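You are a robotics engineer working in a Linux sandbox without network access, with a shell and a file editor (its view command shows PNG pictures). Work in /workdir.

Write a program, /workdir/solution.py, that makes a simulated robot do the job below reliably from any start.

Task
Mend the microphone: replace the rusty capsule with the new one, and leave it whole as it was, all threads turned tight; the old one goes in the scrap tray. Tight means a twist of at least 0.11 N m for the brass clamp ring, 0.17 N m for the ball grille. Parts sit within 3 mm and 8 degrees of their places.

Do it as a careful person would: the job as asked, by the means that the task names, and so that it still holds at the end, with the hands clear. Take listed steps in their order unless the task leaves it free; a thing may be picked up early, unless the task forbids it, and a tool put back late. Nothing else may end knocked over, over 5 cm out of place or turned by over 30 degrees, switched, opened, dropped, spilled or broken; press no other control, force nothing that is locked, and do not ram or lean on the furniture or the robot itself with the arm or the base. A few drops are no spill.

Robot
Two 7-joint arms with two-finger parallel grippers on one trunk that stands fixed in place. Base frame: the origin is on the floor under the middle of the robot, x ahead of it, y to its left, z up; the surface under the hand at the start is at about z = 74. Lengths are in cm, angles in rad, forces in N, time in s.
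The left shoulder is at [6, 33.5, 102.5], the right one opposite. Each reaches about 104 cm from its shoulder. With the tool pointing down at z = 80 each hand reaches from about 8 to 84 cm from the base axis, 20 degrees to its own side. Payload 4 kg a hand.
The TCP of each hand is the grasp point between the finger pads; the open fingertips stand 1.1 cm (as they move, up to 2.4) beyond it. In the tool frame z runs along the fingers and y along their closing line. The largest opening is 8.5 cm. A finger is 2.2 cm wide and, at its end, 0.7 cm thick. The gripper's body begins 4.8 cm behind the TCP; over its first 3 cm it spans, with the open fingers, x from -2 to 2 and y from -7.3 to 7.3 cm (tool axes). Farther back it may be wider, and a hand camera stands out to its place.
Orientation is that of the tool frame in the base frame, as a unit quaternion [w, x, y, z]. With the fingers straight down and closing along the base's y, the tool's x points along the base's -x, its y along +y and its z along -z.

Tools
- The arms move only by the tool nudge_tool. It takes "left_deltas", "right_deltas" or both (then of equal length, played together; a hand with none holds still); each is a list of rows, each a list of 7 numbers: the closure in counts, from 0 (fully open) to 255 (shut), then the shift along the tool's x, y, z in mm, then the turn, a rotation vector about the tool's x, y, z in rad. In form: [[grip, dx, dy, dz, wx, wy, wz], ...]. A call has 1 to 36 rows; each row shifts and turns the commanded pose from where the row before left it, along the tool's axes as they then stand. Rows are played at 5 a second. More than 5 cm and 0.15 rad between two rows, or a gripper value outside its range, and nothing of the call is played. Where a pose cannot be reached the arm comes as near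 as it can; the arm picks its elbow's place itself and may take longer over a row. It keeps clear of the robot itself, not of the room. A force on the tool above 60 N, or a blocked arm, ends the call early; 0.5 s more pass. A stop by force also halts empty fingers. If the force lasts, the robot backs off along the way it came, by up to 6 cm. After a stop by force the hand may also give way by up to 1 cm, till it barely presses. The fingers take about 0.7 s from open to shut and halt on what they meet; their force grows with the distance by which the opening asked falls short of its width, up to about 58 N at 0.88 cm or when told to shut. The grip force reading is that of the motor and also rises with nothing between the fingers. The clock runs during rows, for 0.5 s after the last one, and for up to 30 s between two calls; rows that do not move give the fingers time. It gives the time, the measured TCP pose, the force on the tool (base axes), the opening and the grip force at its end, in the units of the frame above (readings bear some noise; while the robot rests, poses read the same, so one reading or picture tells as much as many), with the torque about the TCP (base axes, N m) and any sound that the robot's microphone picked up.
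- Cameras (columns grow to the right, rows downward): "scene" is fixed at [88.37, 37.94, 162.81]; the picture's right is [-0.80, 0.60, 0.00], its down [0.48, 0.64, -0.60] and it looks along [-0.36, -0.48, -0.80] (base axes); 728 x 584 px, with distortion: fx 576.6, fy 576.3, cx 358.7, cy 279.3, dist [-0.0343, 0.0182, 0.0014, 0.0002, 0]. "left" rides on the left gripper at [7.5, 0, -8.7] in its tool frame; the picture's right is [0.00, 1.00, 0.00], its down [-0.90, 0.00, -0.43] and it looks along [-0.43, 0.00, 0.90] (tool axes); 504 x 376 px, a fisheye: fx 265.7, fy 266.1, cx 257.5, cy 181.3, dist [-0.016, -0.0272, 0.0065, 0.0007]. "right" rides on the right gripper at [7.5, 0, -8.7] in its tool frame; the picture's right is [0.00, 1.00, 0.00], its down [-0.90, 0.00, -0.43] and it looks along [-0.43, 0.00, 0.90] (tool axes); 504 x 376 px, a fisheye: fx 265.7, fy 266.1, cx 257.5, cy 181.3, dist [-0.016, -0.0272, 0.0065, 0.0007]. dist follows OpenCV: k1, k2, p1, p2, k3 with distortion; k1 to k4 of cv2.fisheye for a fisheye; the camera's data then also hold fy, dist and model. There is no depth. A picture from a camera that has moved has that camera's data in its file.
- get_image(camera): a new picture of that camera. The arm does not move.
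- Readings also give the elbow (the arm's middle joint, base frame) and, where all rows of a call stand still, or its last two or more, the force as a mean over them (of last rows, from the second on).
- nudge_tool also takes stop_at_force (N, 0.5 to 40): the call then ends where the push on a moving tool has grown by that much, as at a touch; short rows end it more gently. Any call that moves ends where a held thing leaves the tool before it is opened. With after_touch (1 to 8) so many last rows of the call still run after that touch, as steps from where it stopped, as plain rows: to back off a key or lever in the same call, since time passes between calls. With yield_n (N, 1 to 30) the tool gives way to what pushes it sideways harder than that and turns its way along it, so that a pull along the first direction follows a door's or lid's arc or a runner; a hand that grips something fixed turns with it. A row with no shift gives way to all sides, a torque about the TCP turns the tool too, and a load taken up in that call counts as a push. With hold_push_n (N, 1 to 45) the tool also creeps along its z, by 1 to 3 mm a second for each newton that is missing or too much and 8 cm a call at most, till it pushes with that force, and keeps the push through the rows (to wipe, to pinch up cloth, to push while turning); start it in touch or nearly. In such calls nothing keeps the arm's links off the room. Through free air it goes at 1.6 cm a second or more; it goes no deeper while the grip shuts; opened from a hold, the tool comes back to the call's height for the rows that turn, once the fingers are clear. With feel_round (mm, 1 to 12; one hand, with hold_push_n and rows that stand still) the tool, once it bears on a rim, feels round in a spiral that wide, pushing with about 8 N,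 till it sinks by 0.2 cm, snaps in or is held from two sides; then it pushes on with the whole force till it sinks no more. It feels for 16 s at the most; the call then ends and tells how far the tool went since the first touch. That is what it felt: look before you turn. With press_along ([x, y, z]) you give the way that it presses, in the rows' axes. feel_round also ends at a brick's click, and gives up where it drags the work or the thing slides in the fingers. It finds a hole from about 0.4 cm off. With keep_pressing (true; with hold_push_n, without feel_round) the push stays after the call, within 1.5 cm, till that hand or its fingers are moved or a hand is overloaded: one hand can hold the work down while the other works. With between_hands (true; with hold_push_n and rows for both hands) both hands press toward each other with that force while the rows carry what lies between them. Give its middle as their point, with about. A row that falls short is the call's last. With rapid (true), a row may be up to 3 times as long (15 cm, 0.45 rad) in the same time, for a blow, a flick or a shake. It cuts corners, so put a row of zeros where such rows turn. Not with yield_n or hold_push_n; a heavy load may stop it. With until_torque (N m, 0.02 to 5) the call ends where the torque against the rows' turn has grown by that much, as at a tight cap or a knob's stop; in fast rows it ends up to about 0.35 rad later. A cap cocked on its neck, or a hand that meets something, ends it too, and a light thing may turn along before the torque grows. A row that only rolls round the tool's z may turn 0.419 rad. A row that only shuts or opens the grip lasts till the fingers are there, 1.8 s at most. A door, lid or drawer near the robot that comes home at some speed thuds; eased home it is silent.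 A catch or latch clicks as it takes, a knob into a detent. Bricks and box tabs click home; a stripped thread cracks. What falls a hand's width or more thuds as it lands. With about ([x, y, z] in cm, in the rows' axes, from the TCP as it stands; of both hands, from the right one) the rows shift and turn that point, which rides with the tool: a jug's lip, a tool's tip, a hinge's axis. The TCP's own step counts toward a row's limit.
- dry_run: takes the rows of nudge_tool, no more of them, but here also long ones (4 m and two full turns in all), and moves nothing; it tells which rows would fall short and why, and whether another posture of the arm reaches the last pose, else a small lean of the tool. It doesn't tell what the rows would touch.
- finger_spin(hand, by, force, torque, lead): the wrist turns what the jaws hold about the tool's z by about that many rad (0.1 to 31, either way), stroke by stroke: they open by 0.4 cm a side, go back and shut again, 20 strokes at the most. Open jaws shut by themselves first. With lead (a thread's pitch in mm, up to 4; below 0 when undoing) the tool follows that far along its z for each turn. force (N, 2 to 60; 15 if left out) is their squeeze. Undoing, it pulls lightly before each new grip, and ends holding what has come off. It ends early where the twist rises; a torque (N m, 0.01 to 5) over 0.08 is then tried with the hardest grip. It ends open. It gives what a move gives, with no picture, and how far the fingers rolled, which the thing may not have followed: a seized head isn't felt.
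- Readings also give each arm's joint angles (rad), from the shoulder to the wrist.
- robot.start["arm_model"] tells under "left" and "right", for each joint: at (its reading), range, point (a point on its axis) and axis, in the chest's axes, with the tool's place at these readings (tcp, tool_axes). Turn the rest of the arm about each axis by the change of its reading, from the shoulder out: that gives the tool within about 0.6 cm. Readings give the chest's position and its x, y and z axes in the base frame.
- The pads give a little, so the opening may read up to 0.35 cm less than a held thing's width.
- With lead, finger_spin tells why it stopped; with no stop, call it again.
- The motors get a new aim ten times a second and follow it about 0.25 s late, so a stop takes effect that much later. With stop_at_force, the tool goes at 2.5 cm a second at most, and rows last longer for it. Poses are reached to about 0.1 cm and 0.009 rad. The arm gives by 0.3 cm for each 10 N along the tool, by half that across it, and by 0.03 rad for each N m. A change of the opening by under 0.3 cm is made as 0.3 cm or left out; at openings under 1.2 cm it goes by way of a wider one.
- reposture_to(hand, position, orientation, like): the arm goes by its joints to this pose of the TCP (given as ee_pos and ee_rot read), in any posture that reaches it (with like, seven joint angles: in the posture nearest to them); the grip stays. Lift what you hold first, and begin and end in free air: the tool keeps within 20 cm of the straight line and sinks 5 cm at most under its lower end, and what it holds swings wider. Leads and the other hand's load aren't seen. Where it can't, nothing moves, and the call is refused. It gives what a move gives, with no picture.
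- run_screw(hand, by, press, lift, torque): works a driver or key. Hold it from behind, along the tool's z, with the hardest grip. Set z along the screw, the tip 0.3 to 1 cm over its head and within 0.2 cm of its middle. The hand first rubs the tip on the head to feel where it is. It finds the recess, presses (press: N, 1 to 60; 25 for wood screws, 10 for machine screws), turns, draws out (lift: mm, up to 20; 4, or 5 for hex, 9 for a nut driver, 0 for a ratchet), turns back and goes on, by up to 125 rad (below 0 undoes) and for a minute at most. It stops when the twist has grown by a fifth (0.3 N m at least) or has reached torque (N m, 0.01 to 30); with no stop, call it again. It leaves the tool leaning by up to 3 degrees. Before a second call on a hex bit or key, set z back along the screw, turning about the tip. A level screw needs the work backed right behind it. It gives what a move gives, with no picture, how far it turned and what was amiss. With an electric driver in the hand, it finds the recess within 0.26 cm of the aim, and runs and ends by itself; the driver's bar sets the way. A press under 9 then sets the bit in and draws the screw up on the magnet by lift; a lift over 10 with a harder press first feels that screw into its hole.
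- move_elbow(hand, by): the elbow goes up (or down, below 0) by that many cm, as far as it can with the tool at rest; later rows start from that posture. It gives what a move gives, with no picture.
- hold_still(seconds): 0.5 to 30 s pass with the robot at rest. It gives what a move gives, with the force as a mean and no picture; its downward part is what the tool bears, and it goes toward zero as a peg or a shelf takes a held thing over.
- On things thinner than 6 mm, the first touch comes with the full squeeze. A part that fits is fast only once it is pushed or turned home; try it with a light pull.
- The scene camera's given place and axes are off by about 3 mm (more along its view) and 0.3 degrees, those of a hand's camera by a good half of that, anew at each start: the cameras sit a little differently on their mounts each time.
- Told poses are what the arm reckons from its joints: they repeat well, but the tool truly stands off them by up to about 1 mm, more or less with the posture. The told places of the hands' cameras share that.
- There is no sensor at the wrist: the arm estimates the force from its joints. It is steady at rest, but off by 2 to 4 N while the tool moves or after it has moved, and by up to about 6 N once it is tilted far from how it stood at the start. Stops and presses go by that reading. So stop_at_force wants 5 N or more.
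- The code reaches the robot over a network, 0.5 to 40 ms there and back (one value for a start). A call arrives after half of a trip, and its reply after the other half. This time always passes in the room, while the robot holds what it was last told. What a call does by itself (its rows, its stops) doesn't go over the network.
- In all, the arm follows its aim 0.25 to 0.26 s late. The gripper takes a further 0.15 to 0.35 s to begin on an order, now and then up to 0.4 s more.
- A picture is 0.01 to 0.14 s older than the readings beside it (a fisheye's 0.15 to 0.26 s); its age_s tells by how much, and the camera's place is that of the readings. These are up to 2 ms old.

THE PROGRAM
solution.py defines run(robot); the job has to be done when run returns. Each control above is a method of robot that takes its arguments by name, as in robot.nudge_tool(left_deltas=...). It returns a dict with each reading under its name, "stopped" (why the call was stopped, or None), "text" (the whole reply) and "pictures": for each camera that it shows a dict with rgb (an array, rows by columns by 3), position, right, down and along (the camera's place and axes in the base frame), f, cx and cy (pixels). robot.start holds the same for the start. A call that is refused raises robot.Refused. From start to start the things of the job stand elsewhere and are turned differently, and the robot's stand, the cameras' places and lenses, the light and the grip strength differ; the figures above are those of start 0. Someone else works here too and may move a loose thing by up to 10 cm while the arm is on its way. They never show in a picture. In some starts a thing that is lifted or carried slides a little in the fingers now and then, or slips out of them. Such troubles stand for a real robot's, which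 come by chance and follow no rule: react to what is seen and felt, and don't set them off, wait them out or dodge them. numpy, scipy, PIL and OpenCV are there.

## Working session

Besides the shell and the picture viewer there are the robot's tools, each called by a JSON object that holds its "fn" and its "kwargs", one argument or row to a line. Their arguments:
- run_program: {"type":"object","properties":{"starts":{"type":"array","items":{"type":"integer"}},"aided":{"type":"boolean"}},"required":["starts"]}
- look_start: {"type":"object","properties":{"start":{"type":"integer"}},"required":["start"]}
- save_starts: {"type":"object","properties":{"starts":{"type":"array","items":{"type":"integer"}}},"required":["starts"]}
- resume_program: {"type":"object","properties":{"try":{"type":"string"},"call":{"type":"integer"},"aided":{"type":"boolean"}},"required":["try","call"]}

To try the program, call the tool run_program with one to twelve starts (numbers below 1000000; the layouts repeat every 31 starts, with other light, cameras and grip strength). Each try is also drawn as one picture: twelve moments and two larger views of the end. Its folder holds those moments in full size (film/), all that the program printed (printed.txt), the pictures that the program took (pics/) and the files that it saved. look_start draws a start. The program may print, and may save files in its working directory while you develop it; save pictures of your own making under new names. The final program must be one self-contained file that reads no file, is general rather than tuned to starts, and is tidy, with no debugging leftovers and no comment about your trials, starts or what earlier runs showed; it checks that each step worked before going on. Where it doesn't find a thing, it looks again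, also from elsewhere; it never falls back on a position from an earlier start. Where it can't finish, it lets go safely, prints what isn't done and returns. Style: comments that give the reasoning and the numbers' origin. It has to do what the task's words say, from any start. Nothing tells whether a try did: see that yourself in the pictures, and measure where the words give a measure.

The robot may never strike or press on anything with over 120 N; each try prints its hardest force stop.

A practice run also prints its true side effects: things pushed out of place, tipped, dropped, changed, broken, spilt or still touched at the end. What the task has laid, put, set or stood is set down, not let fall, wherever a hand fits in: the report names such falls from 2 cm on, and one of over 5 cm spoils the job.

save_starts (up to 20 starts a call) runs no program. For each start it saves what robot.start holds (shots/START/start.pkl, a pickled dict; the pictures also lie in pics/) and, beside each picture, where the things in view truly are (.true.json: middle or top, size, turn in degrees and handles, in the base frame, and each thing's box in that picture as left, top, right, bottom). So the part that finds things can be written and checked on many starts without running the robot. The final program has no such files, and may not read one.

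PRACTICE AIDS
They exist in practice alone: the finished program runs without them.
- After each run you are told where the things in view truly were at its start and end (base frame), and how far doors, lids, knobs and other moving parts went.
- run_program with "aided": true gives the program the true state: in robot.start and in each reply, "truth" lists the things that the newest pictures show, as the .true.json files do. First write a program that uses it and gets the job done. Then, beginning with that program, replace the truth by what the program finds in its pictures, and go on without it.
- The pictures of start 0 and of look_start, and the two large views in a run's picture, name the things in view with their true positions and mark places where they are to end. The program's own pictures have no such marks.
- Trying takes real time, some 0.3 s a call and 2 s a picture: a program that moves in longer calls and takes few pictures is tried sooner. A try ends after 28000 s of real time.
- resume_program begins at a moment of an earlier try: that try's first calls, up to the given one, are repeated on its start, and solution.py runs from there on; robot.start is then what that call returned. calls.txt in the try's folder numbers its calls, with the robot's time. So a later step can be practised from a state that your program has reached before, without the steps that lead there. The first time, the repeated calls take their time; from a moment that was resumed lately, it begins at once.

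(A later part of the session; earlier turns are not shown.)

```bash
cd /workdir; sed -n 1,330p src/d_job.py
```

```text
# --------------------------------------------------------------------------------------- the job

HOLD_Z = 83.3  # the left hand's grip: clear of the stand below and of the right fingers above
HANDLE_WIDTH = 3.17  # at that height
SIDEWAYS = np.array([-np.pi / 2, 0, 0])  # the lean that points the left fingers toward -y
LEFT_REST = Pose([45, 42, 115], np.pi / 2, np.zeros(3))  # clear of the tray and the leaflet
RIGHT_REST = Pose([43, -20, 116], 0.0, np.zeros(3))
# Postures for these poses with the elbow up and the shoulder's joints in the middle of their ranges.
LEFT_JOINTS = [-0.3, 0.2, -0.1, 1.3, 0.0, 1.65, 1.8]
RIGHT_JOINTS = [0.0, 0.3, -0.6, 1.3, 0.2, 1.65, 2.6]
FRONT = -np.pi  # the yaw that puts the right camera in front, away from the leaflet
OVER_LEAFLET = 110.0  # the leaflet stands between robot and microphone, and is 26.5 cm high
OVER_GRILLE = 95.5  # with the TCP here the fingertips clear the whole microphone
CLEAR = 94.5  # the foot of a carried part: 2.7 cm over the opened microphone, since it may slide in the fingers
MEETING = np.array([46.0, -8.0, 115.0])  # where the hands pass a part, with room for the left camera to swing under
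PITCH = 0.09  # of both threads
THREAD = {RING: 12.0, GRILLE: 15.0}  # their free run: a little under two, and two and a half turns
TIGHT = {RING: 0.11, GRILLE: 0.17}  # as the task asks
# The grips for carrying; the capsules are pulled and pushed by friction.
GRIP = {GRILLE: FIRM, FILTER: 0, RING: FIRM, OLD: HARD, NEW: HARD}
# A part on its side is gripped this far from its foot: the grille at its band, a capsule clear of its flange.
WAIST = {GRILLE: 3.25, FILTER: 1.7, OLD: 2.5, NEW: 2.5}
SEEN = 0.2  # the least quality of a fit from close by: a blurred thing gets 0.3, the bare table under 0.1


def top(stack):
    return max(part.seat + part.height for part in stack)


class Job:
    def __init__(self, robot):
        self.link = Link(robot)
        self.left, self.right = self.link.arms
        self.camera = np.array([7.5, 0.0, -8.7])  # the right camera's place in the tool's axes
        self.places = {}  # where the things on the table were last seen or left
        self.stack = [NECK, OLD, RING, FILTER, GRILLE]  # what is on the microphone
        self.axis = None  # the microphone's axis, as the right arm reckons places
        self.held = None  # the part that the right hand carries
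        self.way_in = []  # the poses by which the left hand has come to the handle
        self.hold_z = None  # the left hand's height while it holds the handle
        self.left_offset = np.zeros(2)  # what the left arm reckons differently
        self.troubled = False  # whether the last step was broken off
        self.upset = set()  # the parts with which there was trouble; they may have fallen over

    # Looking

    def look(self):
        # The picture's own place is up to 1.5 mm off the TCP's reading, by which the arm is steered.
        picture = self.link.picture("right")
        return View(picture, self.right.place + self.right.axes @ self.camera)

    def travel(self, xy, z=None, yaw=FRONT, jaws=None):
        """Take the right hand up, across at a height that clears everything in front of the leaflet, and down to z."""
        here = self.right.aim.place
        high = CLEAR + self.held.hold if self.held else OVER_GRILLE
        if self.axis is None or here[2] > OVER_LEAFLET - 1:
            high = OVER_LEAFLET
        high = max(high, z or high)
        rise = [Pose(at(here, high)), Pose()] if here[2] < high - 0.3 else []
        sink = [Pose(at(xy, z))] if z and z < high else []
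        self.right.go(*rise, Pose(at(xy, high), yaw, jaws=jaws), *sink)

    def spot(self, view, thing):
        """A thing's fit in a view, or None. From afar, the new capsule is told by its block and its gold top."""
        if thing is NEW and (block := view.find(BLOCK)):
            self.places[BLOCK] = block.place[:2]
            if view.coloured(NEW, at(block.place, IN_BLOCK)) > 0.1:
                return block._replace(place=at(block.place, IN_BLOCK))
        return view.find(thing, thing in self.upset)

    def lookouts(self, thing):
        """Places from which to look for a thing, the likeliest first; 5 cm short, so the fingers don't hide it."""
        if thing in self.places:
            yield self.places[thing] - (5 * (thing is TRAY), 0), None
        self.release()  # the left arm may hide it
        if fit := self.spot(View(self.link.picture("scene")), thing):
            yield fit.place[:2], None
        middle = np.array([60.0, 0.0]) if self.axis is None else self.axis
        for offset in ((0, -15), (0, 8), (-2, -35), (8, -20)):
            yield middle + offset, 103

    def search(self, thing):
        for xy, z in self.lookouts(thing):
            if self.axis is not None:
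                xy = np.array([max(xy[0], self.axis[0] - 16), xy[1]])  # keep off the leaflet
            self.travel(xy, z, jaws=None if self.held else OPEN)
            view = self.look()
            if fit := self.spot(view, thing):
                self.places[thing] = fit.place[:2]
                return fit, view
        raise Trouble(f"the {thing.name} wasn't found")

    def survey(self):
        """Find stand, block and tray roughly, and bring the right hand over the microphone."""
        for camera in ("scene", "left", "right"):  # the last is the most exact
            view = View(self.link.robot.start["pictures"][camera])
            self.places.update({thing: fit.place[:2] for thing in (STAND, BLOCK, TRAY) if (fit := view.find(thing))})
        if BLOCK in self.places:
            self.places[NEW] = self.places[BLOCK]
        self.left.take_posture(LEFT_REST, LEFT_JOINTS)
        self.right.take_posture(RIGHT_REST, RIGHT_JOINTS)
        if STAND not in self.places:
            self.search(STAND)
        self.travel(self.places[STAND], 100, 0.0)
        self.axis = self.places[STAND]

    def see_stand(self, view, leeway):
        stand = view.find(STAND)
        if stand is None or length(stand.place[:2] - self.axis) > leeway:
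            self.axis = self.places[STAND] = (stand or self.search(STAND)[0]).place[:2]
            raise Trouble("the microphone isn't where it was")
        return stand

    def see_head(self, view, xy):
        head = self.stack[-1]
        fit = view.fit(head.shape, at(xy, head.seat), reach=0.7)
        if fit.quality < SEEN:
            raise Trouble(f"the {head.name} wasn't seen on the microphone")
        return fit.place[:2]

    def calibrate(self):
        """Two looks from opposite sides: their mean is the axis, half their difference the camera's error.

        The camera's error in height shows in the size of the stand's foot.
        """
        views, feet = [], []
        for yaw in (0.0, FRONT):
            self.travel(self.axis, 94.5, yaw, jaws=OPEN)
            views.append(self.look())
            feet.append(views[-1].fit(STAND.shape, self.see_stand(views[-1], 2.0).place, lift=True).place)
            self.axis = np.mean(feet, 0)[:2]
        lower = np.mean(feet, 0)[2] - TABLE
        for view in views:
            view.eye -= lower * UP
        first, second = (self.see_head(view, foot) for view, foot in zip(views, feet))
        self.axis = self.places[STAND] = (first + second) / 2
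        self.camera += self.right.axes.T @ at(self.axis - second, -lower)

    # Holding the handle

    def beside(self, gap, z=HOLD_Z, lean=SIDEWAYS):
        return Pose(at(self.axis + self.left_offset + (0, gap), z), np.pi / 2, lean)

    def steady(self):
        """Grip the handle from the left, while the right camera watches that it stays where and as it is."""
        if self.hold_z:
            return
        left = self.left
        self.calibrate()
        # The camera's mount reaches 5.3 cm down, so the hand stays higher till that has passed the tray.
        for leg in ([self.beside(20, 110, SIDEWAYS / 2), self.beside(12, 96)], [self.beside(5, HOLD_Z + 1.5)]):
            self.way_in += leg
            left.go(*leg)
            self.see_stand(self.look(), 1.0)
        left.go(self.beside(0), Pose(jaws=HANDLE_WIDTH + 0.6), step=2)
        if not left.squeeze(HANDLE_WIDTH, HARD):
            raise Trouble("the left hand missed the handle")
        self.link.strength = float(left.reading("finger_force"))
        upright = self.axis
        self.axis = self.see_head(self.look(), upright)
        for _ in range(2):
            if length(self.axis - upright) > 0.12:
                # The grip has tipped the handle; the head follows the hand about one to one.
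                left.play(Pose(left.aim.place + at(upright - self.axis, 0), lean=SIDEWAYS))
                self.axis = self.see_head(self.look(), upright)
        self.left_offset = left.place[:2] - (self.axis + upright) / 2
        self.hold_z = left.place[2]

    def press_handle(self, force):
        """Press the handle into its stand; held sideways, the left hand gives by 0.055 cm a newton."""
        self.left.play(Pose(at(self.left.aim.place, self.hold_z - 0.055 * force), lean=self.left.aim.lean))

    def release(self):
        left = self.left
        if self.hold_z:
            self.press_handle(0)
        self.hold_z = None
        if self.way_in:
            left.go(Pose(jaws=OPEN))
            left.go(*self.way_in[::-1], LEFT_REST)
        self.way_in = []

    # Parts on the table

    def grip(self, part, force=None, arm=None):
        # Foam gives way and the fingers follow it, but only as far as needed: squashed flat, it catches on the capsule.
        gives = (0.25, 0.55, 0.85) if part is FILTER else (0,)
        if not any((arm or self.right).squeeze(part.width - give, force or GRIP[part]) for give in gives):
            raise Trouble(f"the {part.name} wasn't gripped")

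    def check_held(self):
        if not self.right.holds(self.held.width):
            raise Trouble(f"the {self.held.name} has left the fingers")

    def free_spot(self, view, aisle):
        """The nearest place to the right of the microphone with room for the open hand, and that much more along y."""
        def far(xy):
            return np.linalg.norm(PLAN - xy, axis=2)

        bare = cv2.morphologyEx((view.plan(view.table) > 0.5).astype(np.uint8), cv2.MORPH_CLOSE, np.ones((3, 3), np.uint8))
        room = cv2.distanceTransform(bare, cv2.DIST_L2, 5) * CELL
        # The open hand is 7.3 cm wide to each side, the grille 2.6 cm; the camera stands out by 10 cm.
        nearest = np.min([far(xy + (0, y)) for xy in self.places.values() for y in (-aisle, 0, aisle)], 0)
        crowd = np.maximum(0, 10.5 - nearest) + np.maximum(0, 5.5 - room)
        stretch = far(self.right.shoulder[:2])
        cost = far(self.axis) + 8 * crowd + np.maximum(0, stretch - 62)
        cost[(room < 3.5) | (far(self.axis) < 15) | (stretch > 69) | (PLAN[..., 0] < self.axis[0] - 6)
             | (PLAN[..., 1] > self.axis[1] - 6)] = np.inf
        if not np.isfinite(cost.min()):
            raise Trouble("there is no free place on the table")
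        return PLAN[np.unravel_index(cost.argmin(), cost.shape)]

    def touch_down(self, pose):
        """Lower the carried part till it meets something, and let go. It may have slid by 2.4 cm, or lie 1.2 cm flatter."""
        arm, part = self.right, self.held
        arm.go(pose._replace(place=pose.place + 8 * UP), pose._replace(place=pose.place + 2.8 * UP))
        self.check_held()
        for force in (5, 7):  # the force reading wanders by up to 4 N, so an early touch is tried again
            touched = arm.play(pose._replace(place=pose.place - 2.2 * UP), step=0.35, stop_at_force=force)
            self.check_held()
            if arm.place[2] < pose.place[2] + 0.4:
                break
        if not touched or arm.place[2] > pose.place[2] + 2.4:
            raise Trouble(f"the {part.name} found no floor")
        arm.play(Pose(jaws=part.width + 1.6))
        self.held = None

    def set_down(self, place):
        part = self.held
        lean = self.right.lean_for(place + (part.hold + 2) * UP)
        self.touch_down(Pose(place + rot(lean) @ (part.hold * UP), lean=lean))
        self.places[part] = place[:2]

    def park(self, yaw=FRONT, aisle=0):
        self.travel(self.axis + (-3, -18))
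        self.check_held()
        spot = self.free_spot(self.look(), aisle)
        self.right.go(Pose(at(spot, self.right.aim.place[2]), yaw))
        self.set_down(at(spot, TABLE))

    def clearance(self, part, xy, yaw):
        """The room left by the open hand's links (6 cm to each side) and its camera, over a part at this yaw."""
        out, across = axes_of(Pose(yaw=yaw, lean=np.zeros(3))).T[:2, :2]
        links, camera = xy + np.outer(np.linspace(-6, 6, 13), across), xy + 8.5 * out
        rooms = [np.linalg.norm(links - place, axis=1).min() - 1.5 - thing.width / 2
                 for thing, place in self.places.items() if thing not in (part, BLOCK, STAND, TRAY)]
        rooms += [np.linalg.norm(links - self.axis, axis=1).min() - 6, length(camera - self.axis) - 6]
        return min(*rooms, min(*links[:, 0], camera[0]) - (self.axis[0] - 13.5))  # the leaflet's face, at the links' height

    def descend(self, part, *poses, force=10):
        if self.right.play(*poses, step=0.5, stop_at_force=force):
            raise Trouble(f"the fingers met something at the {part.name}")

    def lift(self, part):
        self.grip(part)
        self.held = part
        del self.places[part]
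        self.right.go(self.right.raised(3), step=1.5)
        self.check_held()

    def pick_standing(self, part, place):
        arm = self.right
        rooms = {i: min(1.0, self.clearance(part, place[:2], FRONT + i * np.pi / 6)) for i in (0, 1, -1, 2, -2, 3, -3)}
        first = max(rooms, key=rooms.get)
        self.travel(place, place[2] + part.hold + 4, FRONT + first * np.pi / 6)
        view = self.look()
        fit = view.fit(part.shape, place)
        if fit.quality < SEEN or view.coloured(part, fit.place) < 0.15:
            raise Trouble(f"the {part.name} isn't where it was")
        tcp = fit.place + part.hold * UP
        self.descend(part, Pose(at(tcp, arm.aim.place[2]), jaws=part.width + 2), Pose(tcp))
        # Two grips at right angles put the part on the tool's axis.
        second = next((i for i in (first + 3, first - 3) if rooms.get(i, 0) > 0.3), None)
        if second is not None:
            arm.squeeze(part.width, min(LIGHT, GRIP[part]))
            arm.play(Pose(jaws=part.width + 1.2), Pose(yaw=FRONT + second * np.pi / 6))
        self.lift(part)

    def pick_lying(self, part, fit):
        """Grip a part across its axis, with the fingertips 0.25 cm over the table."""
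        arm, axis = self.right, fit.turn[:, 2]
        xy = (fit.place + WAIST[part] * axis)[:2]
        least = arm.yaw_at(-ROLL_END)
        yaws = np.arange(least + (np.arctan2(axis[1], axis[0]) - least) % np.pi, arm.yaw_at(ROLL_END), np.pi)
        self.travel(xy, TABLE + 10, max(yaws, key=lambda yaw: self.clearance(part, xy, yaw)), jaws=part.width + 2)
        self.descend(part, Pose(at(xy, TABLE + 2.65)))
        self.lift(part)

    def posture(self, part, xy):
        """How a fallen part rests. From one side an outline fits two postures, so three looks vote."""
        fits = []
        for yaw in (FRONT - np.pi / 2, FRONT + np.pi / 2, FRONT):
            self.travel(xy, TABLE + 10 if self.clearance(part, xy, yaw) > 0 else None, yaw)
            fits.append(list(self.look().rests(part, xy, fallen=True)))
        return max(max(zip(*fits), key=lambda same: sum(fit.quality for fit in same)), key=lambda fit: fit.quality)

    def fetch(self, part):
        """Pick a part up; one that is to go on the microphone has to be upright for that."""
        fit, view = self.search(part)
        for other in set(self.places) & {GRILLE, FILTER, RING} - {part}:
            if seen := view.find(other):
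                self.places[other] = seen.place[:2]
        if fit.place[1] > self.axis[1] - 5:
            self.release()  # it has rolled toward the left arm
        if part in self.upset and fit.place[2] != IN_BLOCK:
            fit = self.posture(part, (fit.place + part.height / 2 * fit.turn[:, 2])[:2])
        axis = fit.turn[:, 2]
        if abs(axis[2]) > 0.99:
            self.pick_standing(part, at(fit.place, min(fit.place[2], fit.place[2] + part.height * axis[2])))
        else:
            self.pick_lying(part, fit)
        if part is OLD or axis[2] > 0.99:
            return
        if axis[2] < -0.99:
            self.turn_over(part)
        else:
            self.stand_up(part, axis)
        raise Trouble(f"the {part.name} had fallen over, and has been set upright")

    def stand_up(self, part, axis):
        """Lay the carried part down with its top toward +y, grip it again leaning that way, and lean back.

        The hand can lean by 0.5 rad toward its camera and by 1.15 rad away from it before either nears the table.
        """
        def leaning(angle, height):
            lean = np.array([angle, 0.0, 0.0])
            return Pose(at(spot, TABLE + height) + rot(lean) @ (behind * UP), lean=lean)

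        arm = self.right
        self.park(FRONT + np.pi / 2 * np.sign(axis @ arm.axes[:, 0]), aisle=8)
```

```bash
cd /workdir; sed -n 330,700p src/d_job.py
```

```text
        self.park(FRONT + np.pi / 2 * np.sign(axis @ arm.axes[:, 0]), aisle=8)
        spot = self.places[part]
        behind = (2.9 - part.width / 2) / np.cos(0.5)  # from the waist to the TCP; the fingertips' corner then clears the table
        arm.go(arm.raised(7), Pose(yaw=FRONT + np.pi / 2, jaws=part.width + 2.5), leaning(-0.5, 8))
        self.descend(part, leaning(-0.5, part.width / 2))
        self.lift(part)
        self.touch_down(leaning(min(np.arccos(axis[2]) - 0.5, 1.15), WAIST[part]))
        self.places[part] = spot
        arm.go(arm.raised(7))

    def turn_over(self, part):
        """The left hand takes the carried part from the side, rolls it by half a turn and hands it back."""
        arm, left = self.right, self.left
        tcp = MEETING + (part.hold - part.height / 2) * UP
        self.release()
        self.travel(tcp, tcp[2])
        self.check_held()
        # The left fingertips reach only 0.8 cm past the part's middle, so a right finger has room between them.
        self.way_in = [Pose(MEETING + (0, 12, 0), lean=SIDEWAYS)]
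        left.go(*self.way_in, Pose(jaws=part.width + 2))
        left.go(Pose(MEETING + (0, 1.6, 0), lean=SIDEWAYS), step=2)
        self.grip(part, arm=left)
        arm.play(Pose(jaws=part.width + 1))
        arm.go(arm.raised(5.5))
        left.go(Pose(yaw=left.aim.yaw + np.pi))
        arm.go(Pose(tcp), step=1)
        self.grip(part)
        self.release()

    # Taking apart

    def straddle(self, part, yaw):
        self.travel(self.axis, yaw=yaw, jaws=part.width + 2)
        self.descend(part, Pose(at(self.axis, part.seat + part.hold)), force=12)

    def unscrew(self, part):
        arm, left = self.right, self.left
        self.press_handle(8)
        self.straddle(part, arm.yaw_at(-ROLL_END + 0.2))
        z = part.seat + part.hold
        for stroke in range(7):
            self.grip(part, FIRM if stroke < 4 else HARD)
            gap, end = arm.place[2] - left.place[2], arm.yaw_at(ROLL_END)
            rise = PITCH * (end - arm.aim.yaw) / (2 * np.pi)
            # At the top of its thread a part blocks unless it is drawn up, so each stroke draws it by 1.5 mm,
            # and the first is preceded by a pull, in case it has dropped back there.
            turn = [Pose(at(self.axis, z + 0.15), arm.aim.yaw + 0.25), Pose(at(self.axis, z + rise + 0.15), end)]
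            z += rise
            for poses in [turn] if stroke else [[], turn]:
                arm.play(*poses, Pose(at(self.axis, z + 0.6)))
                if arm.place[2] - left.place[2] - gap > 0.35:  # on its thread, the hands part by 0.2 cm at most
                    return
            arm.go(Pose(at(self.axis, z)), Pose(jaws=part.width + 1.2), Pose(yaw=arm.yaw_at(-ROLL_END)))
        raise Trouble(f"the {part.name} doesn't come off")

    def pull(self, part):
        """Pull the hands apart in steps of about 5 N; True once the capsule follows freely."""
        arm, left = self.right, self.left
        self.grip(part)
        start, z, rest = arm.aim, arm.place[2], arm.force[2]
        self.link.sounds = ""
        for _ in range(9):
            self.link.play({arm: arm.path([arm.raised(0.25)], 0.126), left: left.path([left.raised(-0.25)], 0.126)})
            if free := "pop" in self.link.sounds or (arm.place[2] - z > 0.6 and rest - arm.force[2] < 5):
                break
        else:
            arm.play(start, Pose(jaws=part.width + 2))
        self.press_handle(0)
        return free

    def unplug(self, part):
        arm = self.right
        self.straddle(part, FRONT)
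        if self.pull(part):
            return
        # Stretched far out, the shoulder has only 12 N to spare for a pull. A lean of 0.55 rad draws the
        # wrist in by 16 cm; the TCP then stands a little higher and nearer, so that the pads meet the capsule.
        out = unit(at(self.axis - arm.shoulder[:2], 0))
        slanted = Pose(at(self.axis, OVER_GRILLE) - 0.4 * out, FRONT + np.arctan2(out[1], out[0]), 0.55 * np.cross(out, UP))
        arm.go(Pose(at(self.axis, OVER_GRILLE)), slanted)
        self.descend(part, arm.raised(part.seat + part.hold + 0.25 - OVER_GRILLE), force=12)
        if not self.pull(part):
            raise Trouble(f"the {part.name} doesn't come out")
        arm.play(arm.raised(2), step=0.5)

    def take_off(self, part):
        arm = self.right
        self.steady()
        if part in TIGHT:
            self.unscrew(part)
        elif part is FILTER:
            self.press_handle(10)
            self.straddle(part, FRONT)
            self.grip(part, LIGHT)
        else:
            self.unplug(part)
        over = max(top(self.stack[:-1]) + 1.2 + part.hold, arm.aim.place[2])
        limit = 30 if part is FILTER else 15  # the foam may cling to the capsule with up to 20 N
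        if arm.play(Pose(at(self.axis, over)), step=0.5, stop_at_force=limit) and arm.holds(part.width):
            raise Trouble(f"the {part.name} is still fast")
        self.held = self.stack.pop()
        self.check_held()

    def remove(self, part):
        if part in self.stack:
            self.take_off(part)
            self.park()

    def in_tray(self):
        """Whether something inside the tray's walls isn't red; standing or lying, the capsule fills a disc 2 cm wide."""
        tray, view = self.search(TRAY)
        inside = (np.abs((PLAN - tray.place[:2]) @ tray.turn[:2, :2]) < (5.8, 3.8)).all(2)
        return share(inside & (view.plan(view.colours["red"], TRAY_FLOOR + 1) < 0.5), 1.0).max() > 0.5

    def find_tray(self):
        """Look for the tray, then again from nearer, till two looks agree."""
        for _ in range(3):
            tray, _ = self.search(TRAY)
            self.travel(tray.place[:2] - (3, 0), 88)
            near = self.look().find(TRAY)
            if near and length(near.place - tray.place) < 1.5:
                return near
        raise Trouble("the scrap tray doesn't stay in one place")

    def scrap(self, part):
        if part in self.stack:
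            self.take_off(part)
        self.release()  # the tray lies under the left arm
        if not self.held:
            if self.in_tray():
                return
            self.fetch(part)
        self.set_down(at(self.find_tray().place, TRAY_FLOOR))
        if not self.in_tray():
            raise Trouble(f"the {part.name} isn't in the tray")

    # Putting together

    def sag(self):
        """How far the carried part has slid down in the fingers; to the hand's camera, that looks like a shift toward it."""
        arm, part = self.right, self.held
        if part is FILTER:
            return 0.4  # squashed foam has no fixed outline, so it just gets some leeway
        foot = arm.place + part.hold * arm.axes[:, 2]
        toward, across, _ = (self.look().fit(part.shape, foot, rot(arm.aim.lean), 1.4).place - foot) @ arm.axes
        if not -1.0 < toward < 1.4 or abs(across) > 0.45:
            raise Trouble(f"the {part.name} is askew in the fingers")
        beside, _, behind = np.abs(self.camera)
        return max(0.0, toward / (beside - toward) * (behind + part.hold - part.height / 2))

    def lower_on(self, part, yaw):
        """Lower the carried part along the axis till it bears on its thread or seat, up to 0.3 cm over its place."""
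        def sinks(xy, force):
            low = min(home, arm.place[2]) - 0.6
            arm.play(Pose(at(xy, (arm.place[2] + low) / 2)), Pose(at(xy, low)), step=0.3, stop_at_force=force)
            self.check_held()
            return arm.place[2] < home + sag + 0.6

        arm, home = self.right, part.seat + part.hold
        self.travel(self.axis, yaw=yaw)
        self.check_held()
        sag = self.sag()
        arm.go(Pose(at(self.axis, top(self.stack) + part.hold + sag + 0.7)), step=1.5)
        # The squashed filter springs back as it goes over the capsule, and that is felt as a touch.
        down = sinks(self.axis, 6) or (part is FILTER and sinks(self.axis, 10))
        if not down:
            # The spiral leaves the commanded pose up to 0.8 cm off; the touch after it sets that right.
            arm.play(Pose(), Pose(), hold_push_n=10, feel_round=4)
            down = sinks(arm.place, 6)
        if not down or arm.opening < part.width - 0.25:
            raise Trouble(f"the {part.name} doesn't go down")
        self.stack.append(part)
        self.held = None

    def push_home(self):
        """Press in steps of about 5 N till the capsule snaps in; that takes up to 45 N."""
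        arm = self.right
        start, rest = arm.aim.place, arm.force[2]
        for _ in range(12):
            if "snap" in self.link.sounds or arm.force[2] - rest > 45:
                break
            arm.play(arm.raised(-0.3), step=0.15)
        arm.play(Pose(start), Pose(jaws=NEW.width + 2))
        return "snap" in self.link.sounds

    def plug_in(self):
        self.link.sounds = ""
        self.lower_on(NEW, self.right.aim.yaw)
        if self.push_home():
            return
        # A weak grip slides down the capsule; the shut fingertips can push on its top instead.
        z = top([NEW]) + 2.4
        self.right.go(Pose(at(self.axis, z + 1.5)), Pose(jaws=0))
        self.right.play(Pose(at(self.axis, z - 0.5)), step=0.3, stop_at_force=6)
        if not self.push_home():
            raise Trouble("the new capsule doesn't snap in")

    def screw_on(self, part):
        arm, left = self.right, self.left
        self.lower_on(part, 0.0)
        z = part.seat + part.hold + 0.25
        arm.go(Pose(jaws=part.width + 1.2), Pose(at(self.axis, z)))  # so that it settles square, in case it has slid
        # Over the last half rad the twist grows to twice what is asked. Then the thread blocks, and what is
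        # left of a stroke may turn the handle in the left hand; so the last strokes are short.
        short = 0.15
        turned, twist, stopped = 0.0, 0.0, False
        while turned < THREAD[part] + 3 * np.pi:
            self.grip(part, LIGHT if part is GRILLE else FIRM)
            # While the arm moves, its torque reading wanders by up to 0.25 N m, so a stop proves nothing,
            # and a short stroke follows it.
            free = 0 if stopped else THREAD[part] - turned
            start = arm.aim.yaw
            end = max(arm.yaw_at(-ROLL_END), start - max(free, short))
            sink = PITCH * (start - end) / (2 * np.pi)
            stopped = arm.play(Pose(at(self.axis, z - 0.12)), Pose(at(self.axis, z - 0.12 - sink), end),
                               **(dict(until_torque=0.45) if free > short else dict(roll=0.05)))
            turned += start - arm.aim.yaw
            z -= PITCH * (start - arm.aim.yaw) / (2 * np.pi)
            # At rest, the twist is what both arms lose as the jaws open. That is good to 0.05 N m, so it
            # takes two strokes whose mean is 0.07 N m more than is asked.
            loaded = arm.twist - left.twist
            arm.play(Pose(jaws=part.width + 1.2))
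            before, twist = twist, (loaded - arm.twist + left.twist) / 2
            if (before + twist) / 2 > TIGHT[part] + 0.07:
                if turned < THREAD[part] - np.pi:
                    raise Trouble(f"the {part.name} has jammed after {turned:.1f} rad")
                return print(f"The {part.name} is tight: {max(before, twist):.2f} N m after {turned:.1f} rad.")
            if arm.aim.yaw - arm.yaw_at(-ROLL_END) < 3 * short:
                back = min(arm.yaw_at(ROLL_END), arm.aim.yaw + max(0, THREAD[part] - turned) + 2.5)
                arm.go(Pose(at(self.axis, z), back))
        raise Trouble(f"the {part.name} doesn't get tight")

    def mount(self, part):
        self.steady()
        self.remove(part)  # after a failed try it comes off again, for a fresh grip on the table
        self.fetch(part)
        if not self.hold_z:
            raise Trouble(f"the left hand had to make way for the {part.name}")
        if part in TIGHT:
            self.screw_on(part)
        elif part is FILTER:
            self.lower_on(part, self.right.aim.yaw)
            self.right.play(Pose(jaws=part.width + 2))
            self.travel(self.axis, yaw=self.right.aim.yaw)
            view = self.look()
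            if view.coloured(part, at(self.axis, part.seat)) < 0.7:
                self.held = self.stack.pop()
                raise Trouble(f"the {part.name} hasn't stayed on")
        else:
            self.plug_in()

    def inspect(self):
        """Let go of the handle, and see that the microphone stands by itself."""
        self.travel(self.axis, jaws=OPEN)
        self.release()
        view = self.look()
        self.see_head(view, self.see_stand(view, 1.0).place)

    # The whole

    def recover(self, keep):
        """Get the right hand clear and, but for the part to keep, empty; find out what has become of a lost part."""
        arm, part = self.right, self.held
        self.link.call("hold_still", seconds=1.5)  # while a part slides, the grip reads slack
        if not self.hold_z:
            self.release()
        if part and arm.holds(part.width):
            return None if part is keep else self.park()
        self.held = None
        arm.play(Pose(jaws=min(OPEN, arm.opening + 2)))
        if self.hold_z:
            self.press_handle(0)  # a pull may have lifted it
        if self.axis is not None:
            self.travel(arm.aim.place, yaw=arm.aim.yaw)
        if part:
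            self.places[part] = arm.aim.place[:2]
            if self.hold_z and length(self.places[part] - self.axis) < 2:
                self.straddle(part, FRONT)
                if arm.squeeze(part.width, FIRM):
                    self.stack.append(part)
                arm.play(Pose(jaws=part.width + 2))

    def attempt(self, step, *parts):
        for _ in range(8):
            try:
                if self.troubled:
                    self.recover(keep=OLD if step == self.scrap else None)
                self.troubled = False
                step(*parts)
                return True
            except Trouble as trouble:
                self.troubled = True
                self.upset.update(parts)
                print(f"Trouble: {trouble}.")
        return False

    def leave(self):
        self.release()
        if self.axis is not None:
            self.travel(self.axis + (0, -10), 103, jaws=OPEN)

    def run(self):
        steps = [("finding the microphone", self.survey)]
        steps += [(f"taking off the {part.name}", self.remove, part) for part in (GRILLE, FILTER, RING)]
        steps += [("putting the rusty capsule in the tray", self.scrap, OLD)]
        steps += [(f"fitting the {part.name}", self.mount, part) for part in (NEW, RING, FILTER, GRILLE)]
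        steps += [("leaving the microphone in its stand", self.inspect)]
        undone, blocked = [], False
        for name, step, *parts in steps:
            if blocked or not self.attempt(step, *parts):
                undone.append(name)
                # Once the rusty capsule is out, the microphone can be put together wherever that has ended.
                blocked = blocked or step != self.scrap or OLD in self.stack
        if not self.attempt(self.leave):
            undone.append("taking the hands clear")
        print(f"Not done: {', '.join(undone)}." if undone else "The microphone is mended.")


def run(robot):
    Job(robot).run()
```

```bash
cd /workdir; cat dev/cand.py; echo ------; cat dev/ev.py; echo ------; cat dev/lie.py; echo -----; cat dev/topple.py; echo ----; cat dev/log.py; echo; cat dev/lying_list.py; ls runs | tail -30; nproc
```

```text
exec(open('dev/lie.py').read().split("def one(x)")[0])
OPENING=round_shape([(1.7,0)])[0]
def one(f):
    d=load(f); v=d['view']; th=GRILLE; t=d['T'].get('ball grille')
    if 'search' not in d['where'] or 'grille' not in d['where']: return None
    v.colours['grey']=(v.colours['steel']>0)|v.colours['black']
    xx,xy,yy=[cv2.GaussianBlur(v.slopes[...,i],(0,0),2.5) for i in range(3)]
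    mesh=np.sqrt(np.maximum(0,(xx+yy)/2-np.hypot((xx-yy)/2,xy)))
    out=[]
    for c in v.spots('grey',th.width/2,TABLE+th.height/2):
        for fit in v.rests(th,c,True,1+th.width/8):
            body=th.shape[0]@fit.turn.T+fit.place
            if fit.quality<.15: continue
            out.append(dict(c=fit.place+2.9*fit.turn[:,2],tilt=np.degrees(np.arccos(np.clip(fit.turn[2,2],-1,1))),q=fit.quality,fit=tuple(fit),
              steel=v.covers(v.colours['steel'],body),grey=v.covers(v.colours['grey'],body),black=v.covers(v.colours['black'],body),wood=v.covers(v.colours['wood'],body),
              alone=v.covers(v.table,body,(1.2,1.35)),mesh=v.covers(mesh>.2,body),mesh3=v.covers(mesh>.3,body),face=-unit(v.eye-fit.place)@fit.turn[:,2],
              hole=v.covers(v.colours['black'],OPENING@fit.turn.T+fit.place)))
    return dict(f=f,hand=d['hand'],truth=t,c=out,axis=d['T'].get('service stand',{}).get('centre'))
if __name__=='__main__':
    r=[x for x in pmap(one,files('043*','042_start256')) if x]
    pickle.dump(r,open('v/cand.pk','wb')); print(len(r))
------
"""scores of true and false candidates over all logged pictures"""
import sys,pickle,glob,numpy as np,os
os.environ['OMP_NUM_THREADS']='1'
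exec(''.join(open(f).read() for f in sorted(glob.glob('src/[ab]_*.py'))))
cv2.setNumThreads(1)
NAMES={GRILLE:'ball grille',FILTER:'black pop filter',RING:'brass clamp ring',OLD:'rusty capsule',NEW:'new capsule',BLOCK:'capsule block',STAND:'service stand',TRAY:'scrap tray'}
def load(f):
    d=pickle.load(open(f,'rb')); n=d['now']
    R=Rotation.from_quat(np.roll(n['right_ee_rot'],-1)).as_matrix()
    d['tcp'],d['R']=np.array(n['right_ee_pos']),R
    d['hand']=d['pic']['model']=='fisheye' and np.linalg.norm(np.array(d['pic']['position'])-d['tcp']-R@d['camera'])<1
    d['view']=View(d['pic'],d['tcp']+R@d['camera'] if d['hand'] else None)
    d['T']={t['name']:t for t in d['truth'] or [] if 'centre' in t}
    return d
def files(*pats):
    return sorted(sum((glob.glob(f'runs/{p}/p[0-9]*.pkl') for p in pats),[]))
def pmap(fn,xs):
    import multiprocessing as mp
    with mp.Pool(os.cpu_count()) as p: return p.map(fn,xs,chunksize=8)
------
exec(open('dev/ev.py').read())
BY={v:k for k,v in NAMES.items()}
def draw(d,thing,fit,c,label,size=200):
    v=d['view']; p=v.project(np.array(c,float)); s=d['pic']['f']/length(np.array(c)-v.eye); h=int(max(3.2,thing.width*.95)*s)
    im=cv2.copyMakeBorder(d['pic']['rgb'][:,:,::-1],h,h,h,h,0)[int(p[1]):int(p[1])+2*h,int(p[0]):int(p[0])+2*h]
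    if im.shape[:2]!=(2*h,2*h): return None
    im=cv2.resize(im,(size,size),interpolation=cv2.INTER_CUBIC)
    if fit:
        for q in v.lines(thing.shape,fit.place,fit.turn)[1]: cv2.circle(im,tuple(((q-p.astype(int)+h+.5)*size/2/h).astype(int).tolist()),1,(255,0,255),-1)
    for i,l in enumerate(label): cv2.putText(im,l,(3,12+14*i),0,.42,(0,255,255),1)
    return im
def sheet(ims,out='v/a.png',cols=8):
    ims=[i for i in ims if i is not None]
    while len(ims)%cols: ims.append(0*ims[0])
    cv2.imwrite(out,np.vstack([np.hstack(ims[i:i+cols]) for i in range(0,len(ims),cols)]))
def one(x):
    d=load(x[0]); th=BY[x[1]]; t=time.process_time(); fit=d['view'].find(th,True); t=time.process_time()-t
    lab=[x[0].split('/')[1][-3:]+x[0][-8:-4]+f' t{x[4]}']
    if fit:
        c=fit.place+fit.turn[:,2]*th.height/2
        lab+=[f"q{fit.quality:.2f} t{np.degrees(np.arccos(np.clip(fit.turn[2,2],-1,1))):.0f} a{np.degrees(np.arctan2(fit.turn[1,2],fit.turn[0,2])):.0f} e{length(c[:2]-x[2][:2]):.1f} {t:.0f}s"]
    return draw(d,th,fit,x[2],lab)
if __name__=='__main__':
    r=pickle.load(open('v/lying.pk','rb'))
    sel=[x for x in r if x[0].split('/')[1].startswith(tuple(sys.argv[2:])) and sys.argv[1] in x[1]]
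    import multiprocessing as mp
    with mp.Pool(2) as p: sheet(p.map(one,sel))
-----

# ---- dev experiment: topple parts on purpose and let the job pick them up again
def _where_is(job, name):
    for cam in ('right', 'scene'):
        job.link.picture(cam)
        for t in job.link.now.get('truth', []):
            if t['name'] == name and 'centre' in t: return np.array(t['centre']), t['tilt']
    return None, None
_TRUE = {GRILLE: 'ball grille', FILTER: 'black pop filter', NEW: 'new capsule', OLD: 'rusty capsule', RING: 'brass clamp ring'}
def _topple(job, part, rng):
    arm = job.right
    job.travel(job.axis + (-3, -18)); spot = job.free_spot(job.look(), 8)
    a = rng.uniform(-1.0, 0.6); lean = {GRILLE: 1.15, FILTER: 1.15}.get(part, 0.6) * np.array([np.cos(a), np.sin(a), 0])
    arm.go(Pose(at(spot, arm.aim.place[2]), -np.pi / 2 + a), Pose(at(spot, 86), lean=lean))
    arm.go(Pose(at(spot, TABLE + {GRILLE: 4.2, FILTER: 3.8}.get(part, 4.2)), lean=lean))
    arm.play(Pose(jaws=OPEN)); job.held = None; job.places[part] = spot; job.upset.add(part)
    arm.go(arm.raised(8)); job.travel(spot)
    c, tilt = _where_is(job, _TRUE[part]); _print(f'{part.name} toppled: {c} tilt {tilt}'); _w(f'TOPPLED {part.name} {c} {tilt}')
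    if c is not None:
        for d in (-10, 10):
            job.travel(c[:2] + (0, d)); job.link.picture('right')
def _experiment(job):
    rng = np.random.default_rng(int(abs(job.link.robot.start['right_ee_pos'][0]) * 100))
    job.attempt(job.survey)
    for part in (GRILLE, FILTER, NEW):
        if not job.attempt(job.fetch if part is NEW else job.take_off, part): return
        for k in range(2 if part is GRILLE else 1):
            try: _topple(job, part, rng)
            except Trouble as t: _print('topple trouble', t); job.troubled = True
            ok = job.attempt(job.fetch, part)
            _print(f'{part.name} fetched: {ok}, truly', _where_is(job, _TRUE[part]))
            if not ok: break
        if ok:
            try: job.park()
            except Trouble as t: _print('park trouble', t); job.troubled = True
Job.run = _experiment
----


# ---- dev logging (not part of the solution)
import time as _time, pickle as _pickle, traceback as _tb, sys as _sys
_LOG = open('log.txt', 'w')
def _w(s): _LOG.write(s + '\n'); _LOG.flush()
def _where():
    f, names = _sys._getframe(2), []
    while f:
        if isinstance(f.f_locals.get('self'), Job) and not f.f_code.co_name.startswith(('<', '_')) and f.f_code.co_name not in ('run', 'attempt', 'look'):
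            p = f.f_locals.get('part')
            names.append(f.f_code.co_name + (':' + p.name.split()[-1] if p else ''))
        f = f.f_back
    return '/'.join(names[::-1])
def _truth(r):
    S = {'ball grille': 'G', 'black pop filter': 'F', 'brass clamp ring': 'R', 'rusty capsule': 'O', 'new capsule': 'N', 'microphone handle': 'H', 'service stand': 'S', 'capsule block': 'B', 'scrap tray': 'T', 'microphone leaflet': 'L'}
    out = []
    for t in r.get('truth', []):
        if 'centre' in t:
            x = f"{S.get(t['name'], t['name'])}{t['centre']}y{t['yaw']:.0f}t{t['tilt']}".replace(' ', '')
            if _SEEN.get(t['name']) != x: out.append(x)
            _SEEN[t['name']] = x
    return ' '.join(out)
_SEEN = {}
_N = [0]; _J = []; _LAST = [[]]
_call, _picture, _fit = Link.call, Link.picture, View.fit
def _logcall(self, control, **a):
    _t = _time.time(); _call(self, control, **a); r = self.now; _N[0] += 1
    s = f"#{_N[0]} t={r['clock']:.1f} ({_time.time()-_t:.0f}) {_where()}"
    for side in ('right', 'left'):
        if side + '_deltas' in a or (side == 'right' and control != 'nudge_tool'):
            s += f" {side[0].upper()} p={r[side+'_ee_pos']} j7={r[side+'_joint angles'][6]:.2f} f={r[side+'_contact_force']} tz={r[side+'_torque'][2]} w={r[side+'_opening']} ff={r[side+'_finger_force']}".replace(', ', ',')
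    if 'left_deltas' not in a: s += f" Lz={r['left_ee_pos'][2]} Lfz={r['left_contact_force'][2]} Ltz={r['left_torque'][2]}"
    if r['stopped']: s += ' STOP ' + r['stopped'][:200]
    for l in r['text'].split('\n'):
        if not l.startswith(('left', 'right', 'chest', 'clock', 'stopped')): s += ' {' + l[:150] + '}'
    t = _truth(r)
    if t: s += ' TRUTH ' + t
    _w(s); _J.append((_N[0], _where(), r['left_joint angles'], r['right_joint angles']))
    return r
def _logpic(self, camera):
    old = self.now['right_ee_pos']; self.now = {k: v for k, v in self.now.items() if k != 'truth'}
    p = _picture(self, camera); r = self.now; _N[0] += 1
    _w(f"#{_N[0]} PIC {camera} {_where()} {_truth(r)}" + (f" tcp={r['right_ee_pos']}" if r['right_ee_pos'] != old else ''))
    _pickle.dump({'pic': p, 'now': {k: v for k, v in self.now.items() if k not in ('pictures', 'arm_model')}, 'truth': r.get('truth'), 'where': _where(), 'camera': _JOB[0].camera.copy()}, open(f'p{_N[0]:03d}.pkl', 'wb'))
    return p
def _logfit(self, solid, xy, *a, **k):
    out = _fit(self, solid, xy, *a, **k)
    if _sys._getframe(1).f_code.co_name not in ('find', 'rests'): _w(f"     fit {_sys._getframe(1).f_code.co_name} {np.round(xy,2)} -> {np.round(out[0],2)} q={out[2]:.2f}")
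    return out
_find = View.find
def _logfind(self, thing, *a, **k):
    out = _find(self, thing, *a, **k)
    _w(f"     find {thing.name} " + (f"{np.round(out[0],2)} q={out[2]:.2f} {_ta(out)}" if out else 'none'))
    return out
def _ta(f): return f"tilt {np.degrees(np.arccos(np.clip(f.turn[2,2],-1,1))):.0f} az {np.degrees(np.arctan2(f.turn[1,2],f.turn[0,2])):.0f}" if f.turn[2,2]<.99 else ''
_posture = Job.posture
def _logposture(self, part, xy):
    out = _posture(self, part, xy); _w(f"     POSTURE {part.name} {np.round(out[0],2)} q={out[2]:.2f} {_ta(out)}"); return out
Job.posture = _logposture
View.find = _logfind
Link.call, Link.picture, View.fit = _logcall, _logpic, _logfit
_print = print
def print(*a):
    _print(*a); _w('PRINT ' + ' '.join(map(str, a)))
    if str(a[0]).startswith('Trouble') and _JOB:
        _JOB[0].link.picture('scene'); _JOB[0].link.picture('right'); _JOB[0].link.picture('left')
_JOB = []; _init = Job.__init__
def _jobinit(self, robot): _init(self, robot); _JOB.append(self)
Job.__init__ = _jobinit
_cal = Job.calibrate
def _logcal(self): _cal(self); _w(f'     calibrated axis {self.axis.round(2)} camera {self.camera.round(2)}')
Job.calibrate = _logcal
_THINGS = dict(GRILLE=GRILLE, FILTER=FILTER, RING=RING, OLD=OLD, NEW=NEW, NECK=NECK, STAND=STAND, BLOCK=BLOCK, TRAY=TRAY)
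_NAME = {v: k for k, v in _THINGS.items()}
def _lit(v):
    if isinstance(v, Thing): return _NAME[v]
    if isinstance(v, Pose): return 'Pose(' + ','.join(map(_lit, v)) + ')'
    if isinstance(v, np.ndarray): return f'np.array({v.round(5).tolist()})'
    if isinstance(v, dict): return '{' + ','.join(f'{_lit(k)}:{_lit(x)}' for k, x in v.items()) + '}'
    if isinstance(v, (list, tuple)): return '[' + ','.join(map(_lit, v)) + ']'
    if isinstance(v, (np.floating, float)): return repr(float(v))
    if isinstance(v, np.bool_): return repr(bool(v))
    return repr(v)
_attempt = Job.attempt; _STEP = [0]; _RESUME = {}
def _logattempt(self, step, *a):
    _STEP[0] += 1
    if _RESUME:
        if _STEP[0] < _RESUME['step']: return True
        if _STEP[0] == _RESUME['step']:
            self.__dict__.update(_RESUME['job']); self.link.strength = _RESUME['strength']; _N[0] = _RESUME['call']
            self.left.aim, self.right.aim = _RESUME['aims']
            if _RESUME.get('sync'): self.left.correct(1.0); self.right.correct(1.0)
            if 'experiment' in globals(): experiment(self); raise SystemExit
    job = {k: v for k, v in self.__dict__.items() if k not in ('link', 'left', 'right')}
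    with open('states.txt', 'a') as f:
        f.write('_RESUME = ' + _lit(dict(call=_N[0], step=_STEP[0], job=job, strength=self.link.strength, aims=[self.left.aim, self.right.aim])) + '\n')
    return _attempt(self, step, *a)
Job.attempt = _logattempt
_run = run
def run(robot):
    t0, c0 = _time.time(), _time.process_time()
    _w('start ' + _truth(robot.start))
    try: _run(robot)
    except SystemExit: pass
    except Exception: print(_tb.format_exc()[-900:])
    for c in ('scene', 'right', 'left'):
        r = robot.get_image(camera=c); _w(f'end {c} ' + _truth(r))
        _pickle.dump({'pic': r['pictures'][c], 'truth': r.get('truth')}, open(f'end_{c}.pkl', 'wb'))
    _pickle.dump({'J': _J, 'model': robot.start.get('arm_model')}, open('joints.pk', 'wb'))
    print(f'real {_time.time()-t0:.0f} s, cpu {_time.process_time()-c0:.0f} s')

exec(open('dev/ev.py').read())
import json
def one(f):
    d=pickle.load(open(f,'rb')); out=[]
    for t in d['truth'] or []:
        if 'centre' in t and t['tilt']>40 and t['name'] in ('ball grille','black pop filter','brass clamp ring','rusty capsule','new capsule') and t['centre'][2]<78:
            out.append((f,t['name'],t['centre'],t['yaw'],t['tilt'],d['pic']['model'],np.round(d['pic']['position'],0).tolist()))
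    return out
r=sum(pmap(one,files('029*','03[1-9]*','04*')),[])
pickle.dump(r,open('v/lying.pk','wb'))
from collections import Counter
print(Counter((x[0].split('/')[1],x[1]) for x in r))
d=pickle.load(open(r[0][0],'rb')); print([t for t in d['truth'] if t['name']==r[0][1]])
038_start243
038_start244
038_start245
039_start233
040_start233
041_start233
042_start250
042_start251
042_start252
042_start253
042_start254
042_start255
042_start256
042_start257
042_start258
042_start259
042_start260
042_start261
043_start256
043_start262
043_start263
043_start264
043_start265
043_start266
043_start267
043_start268
043_start269
043_start270
043_start271
043_start272
2
```

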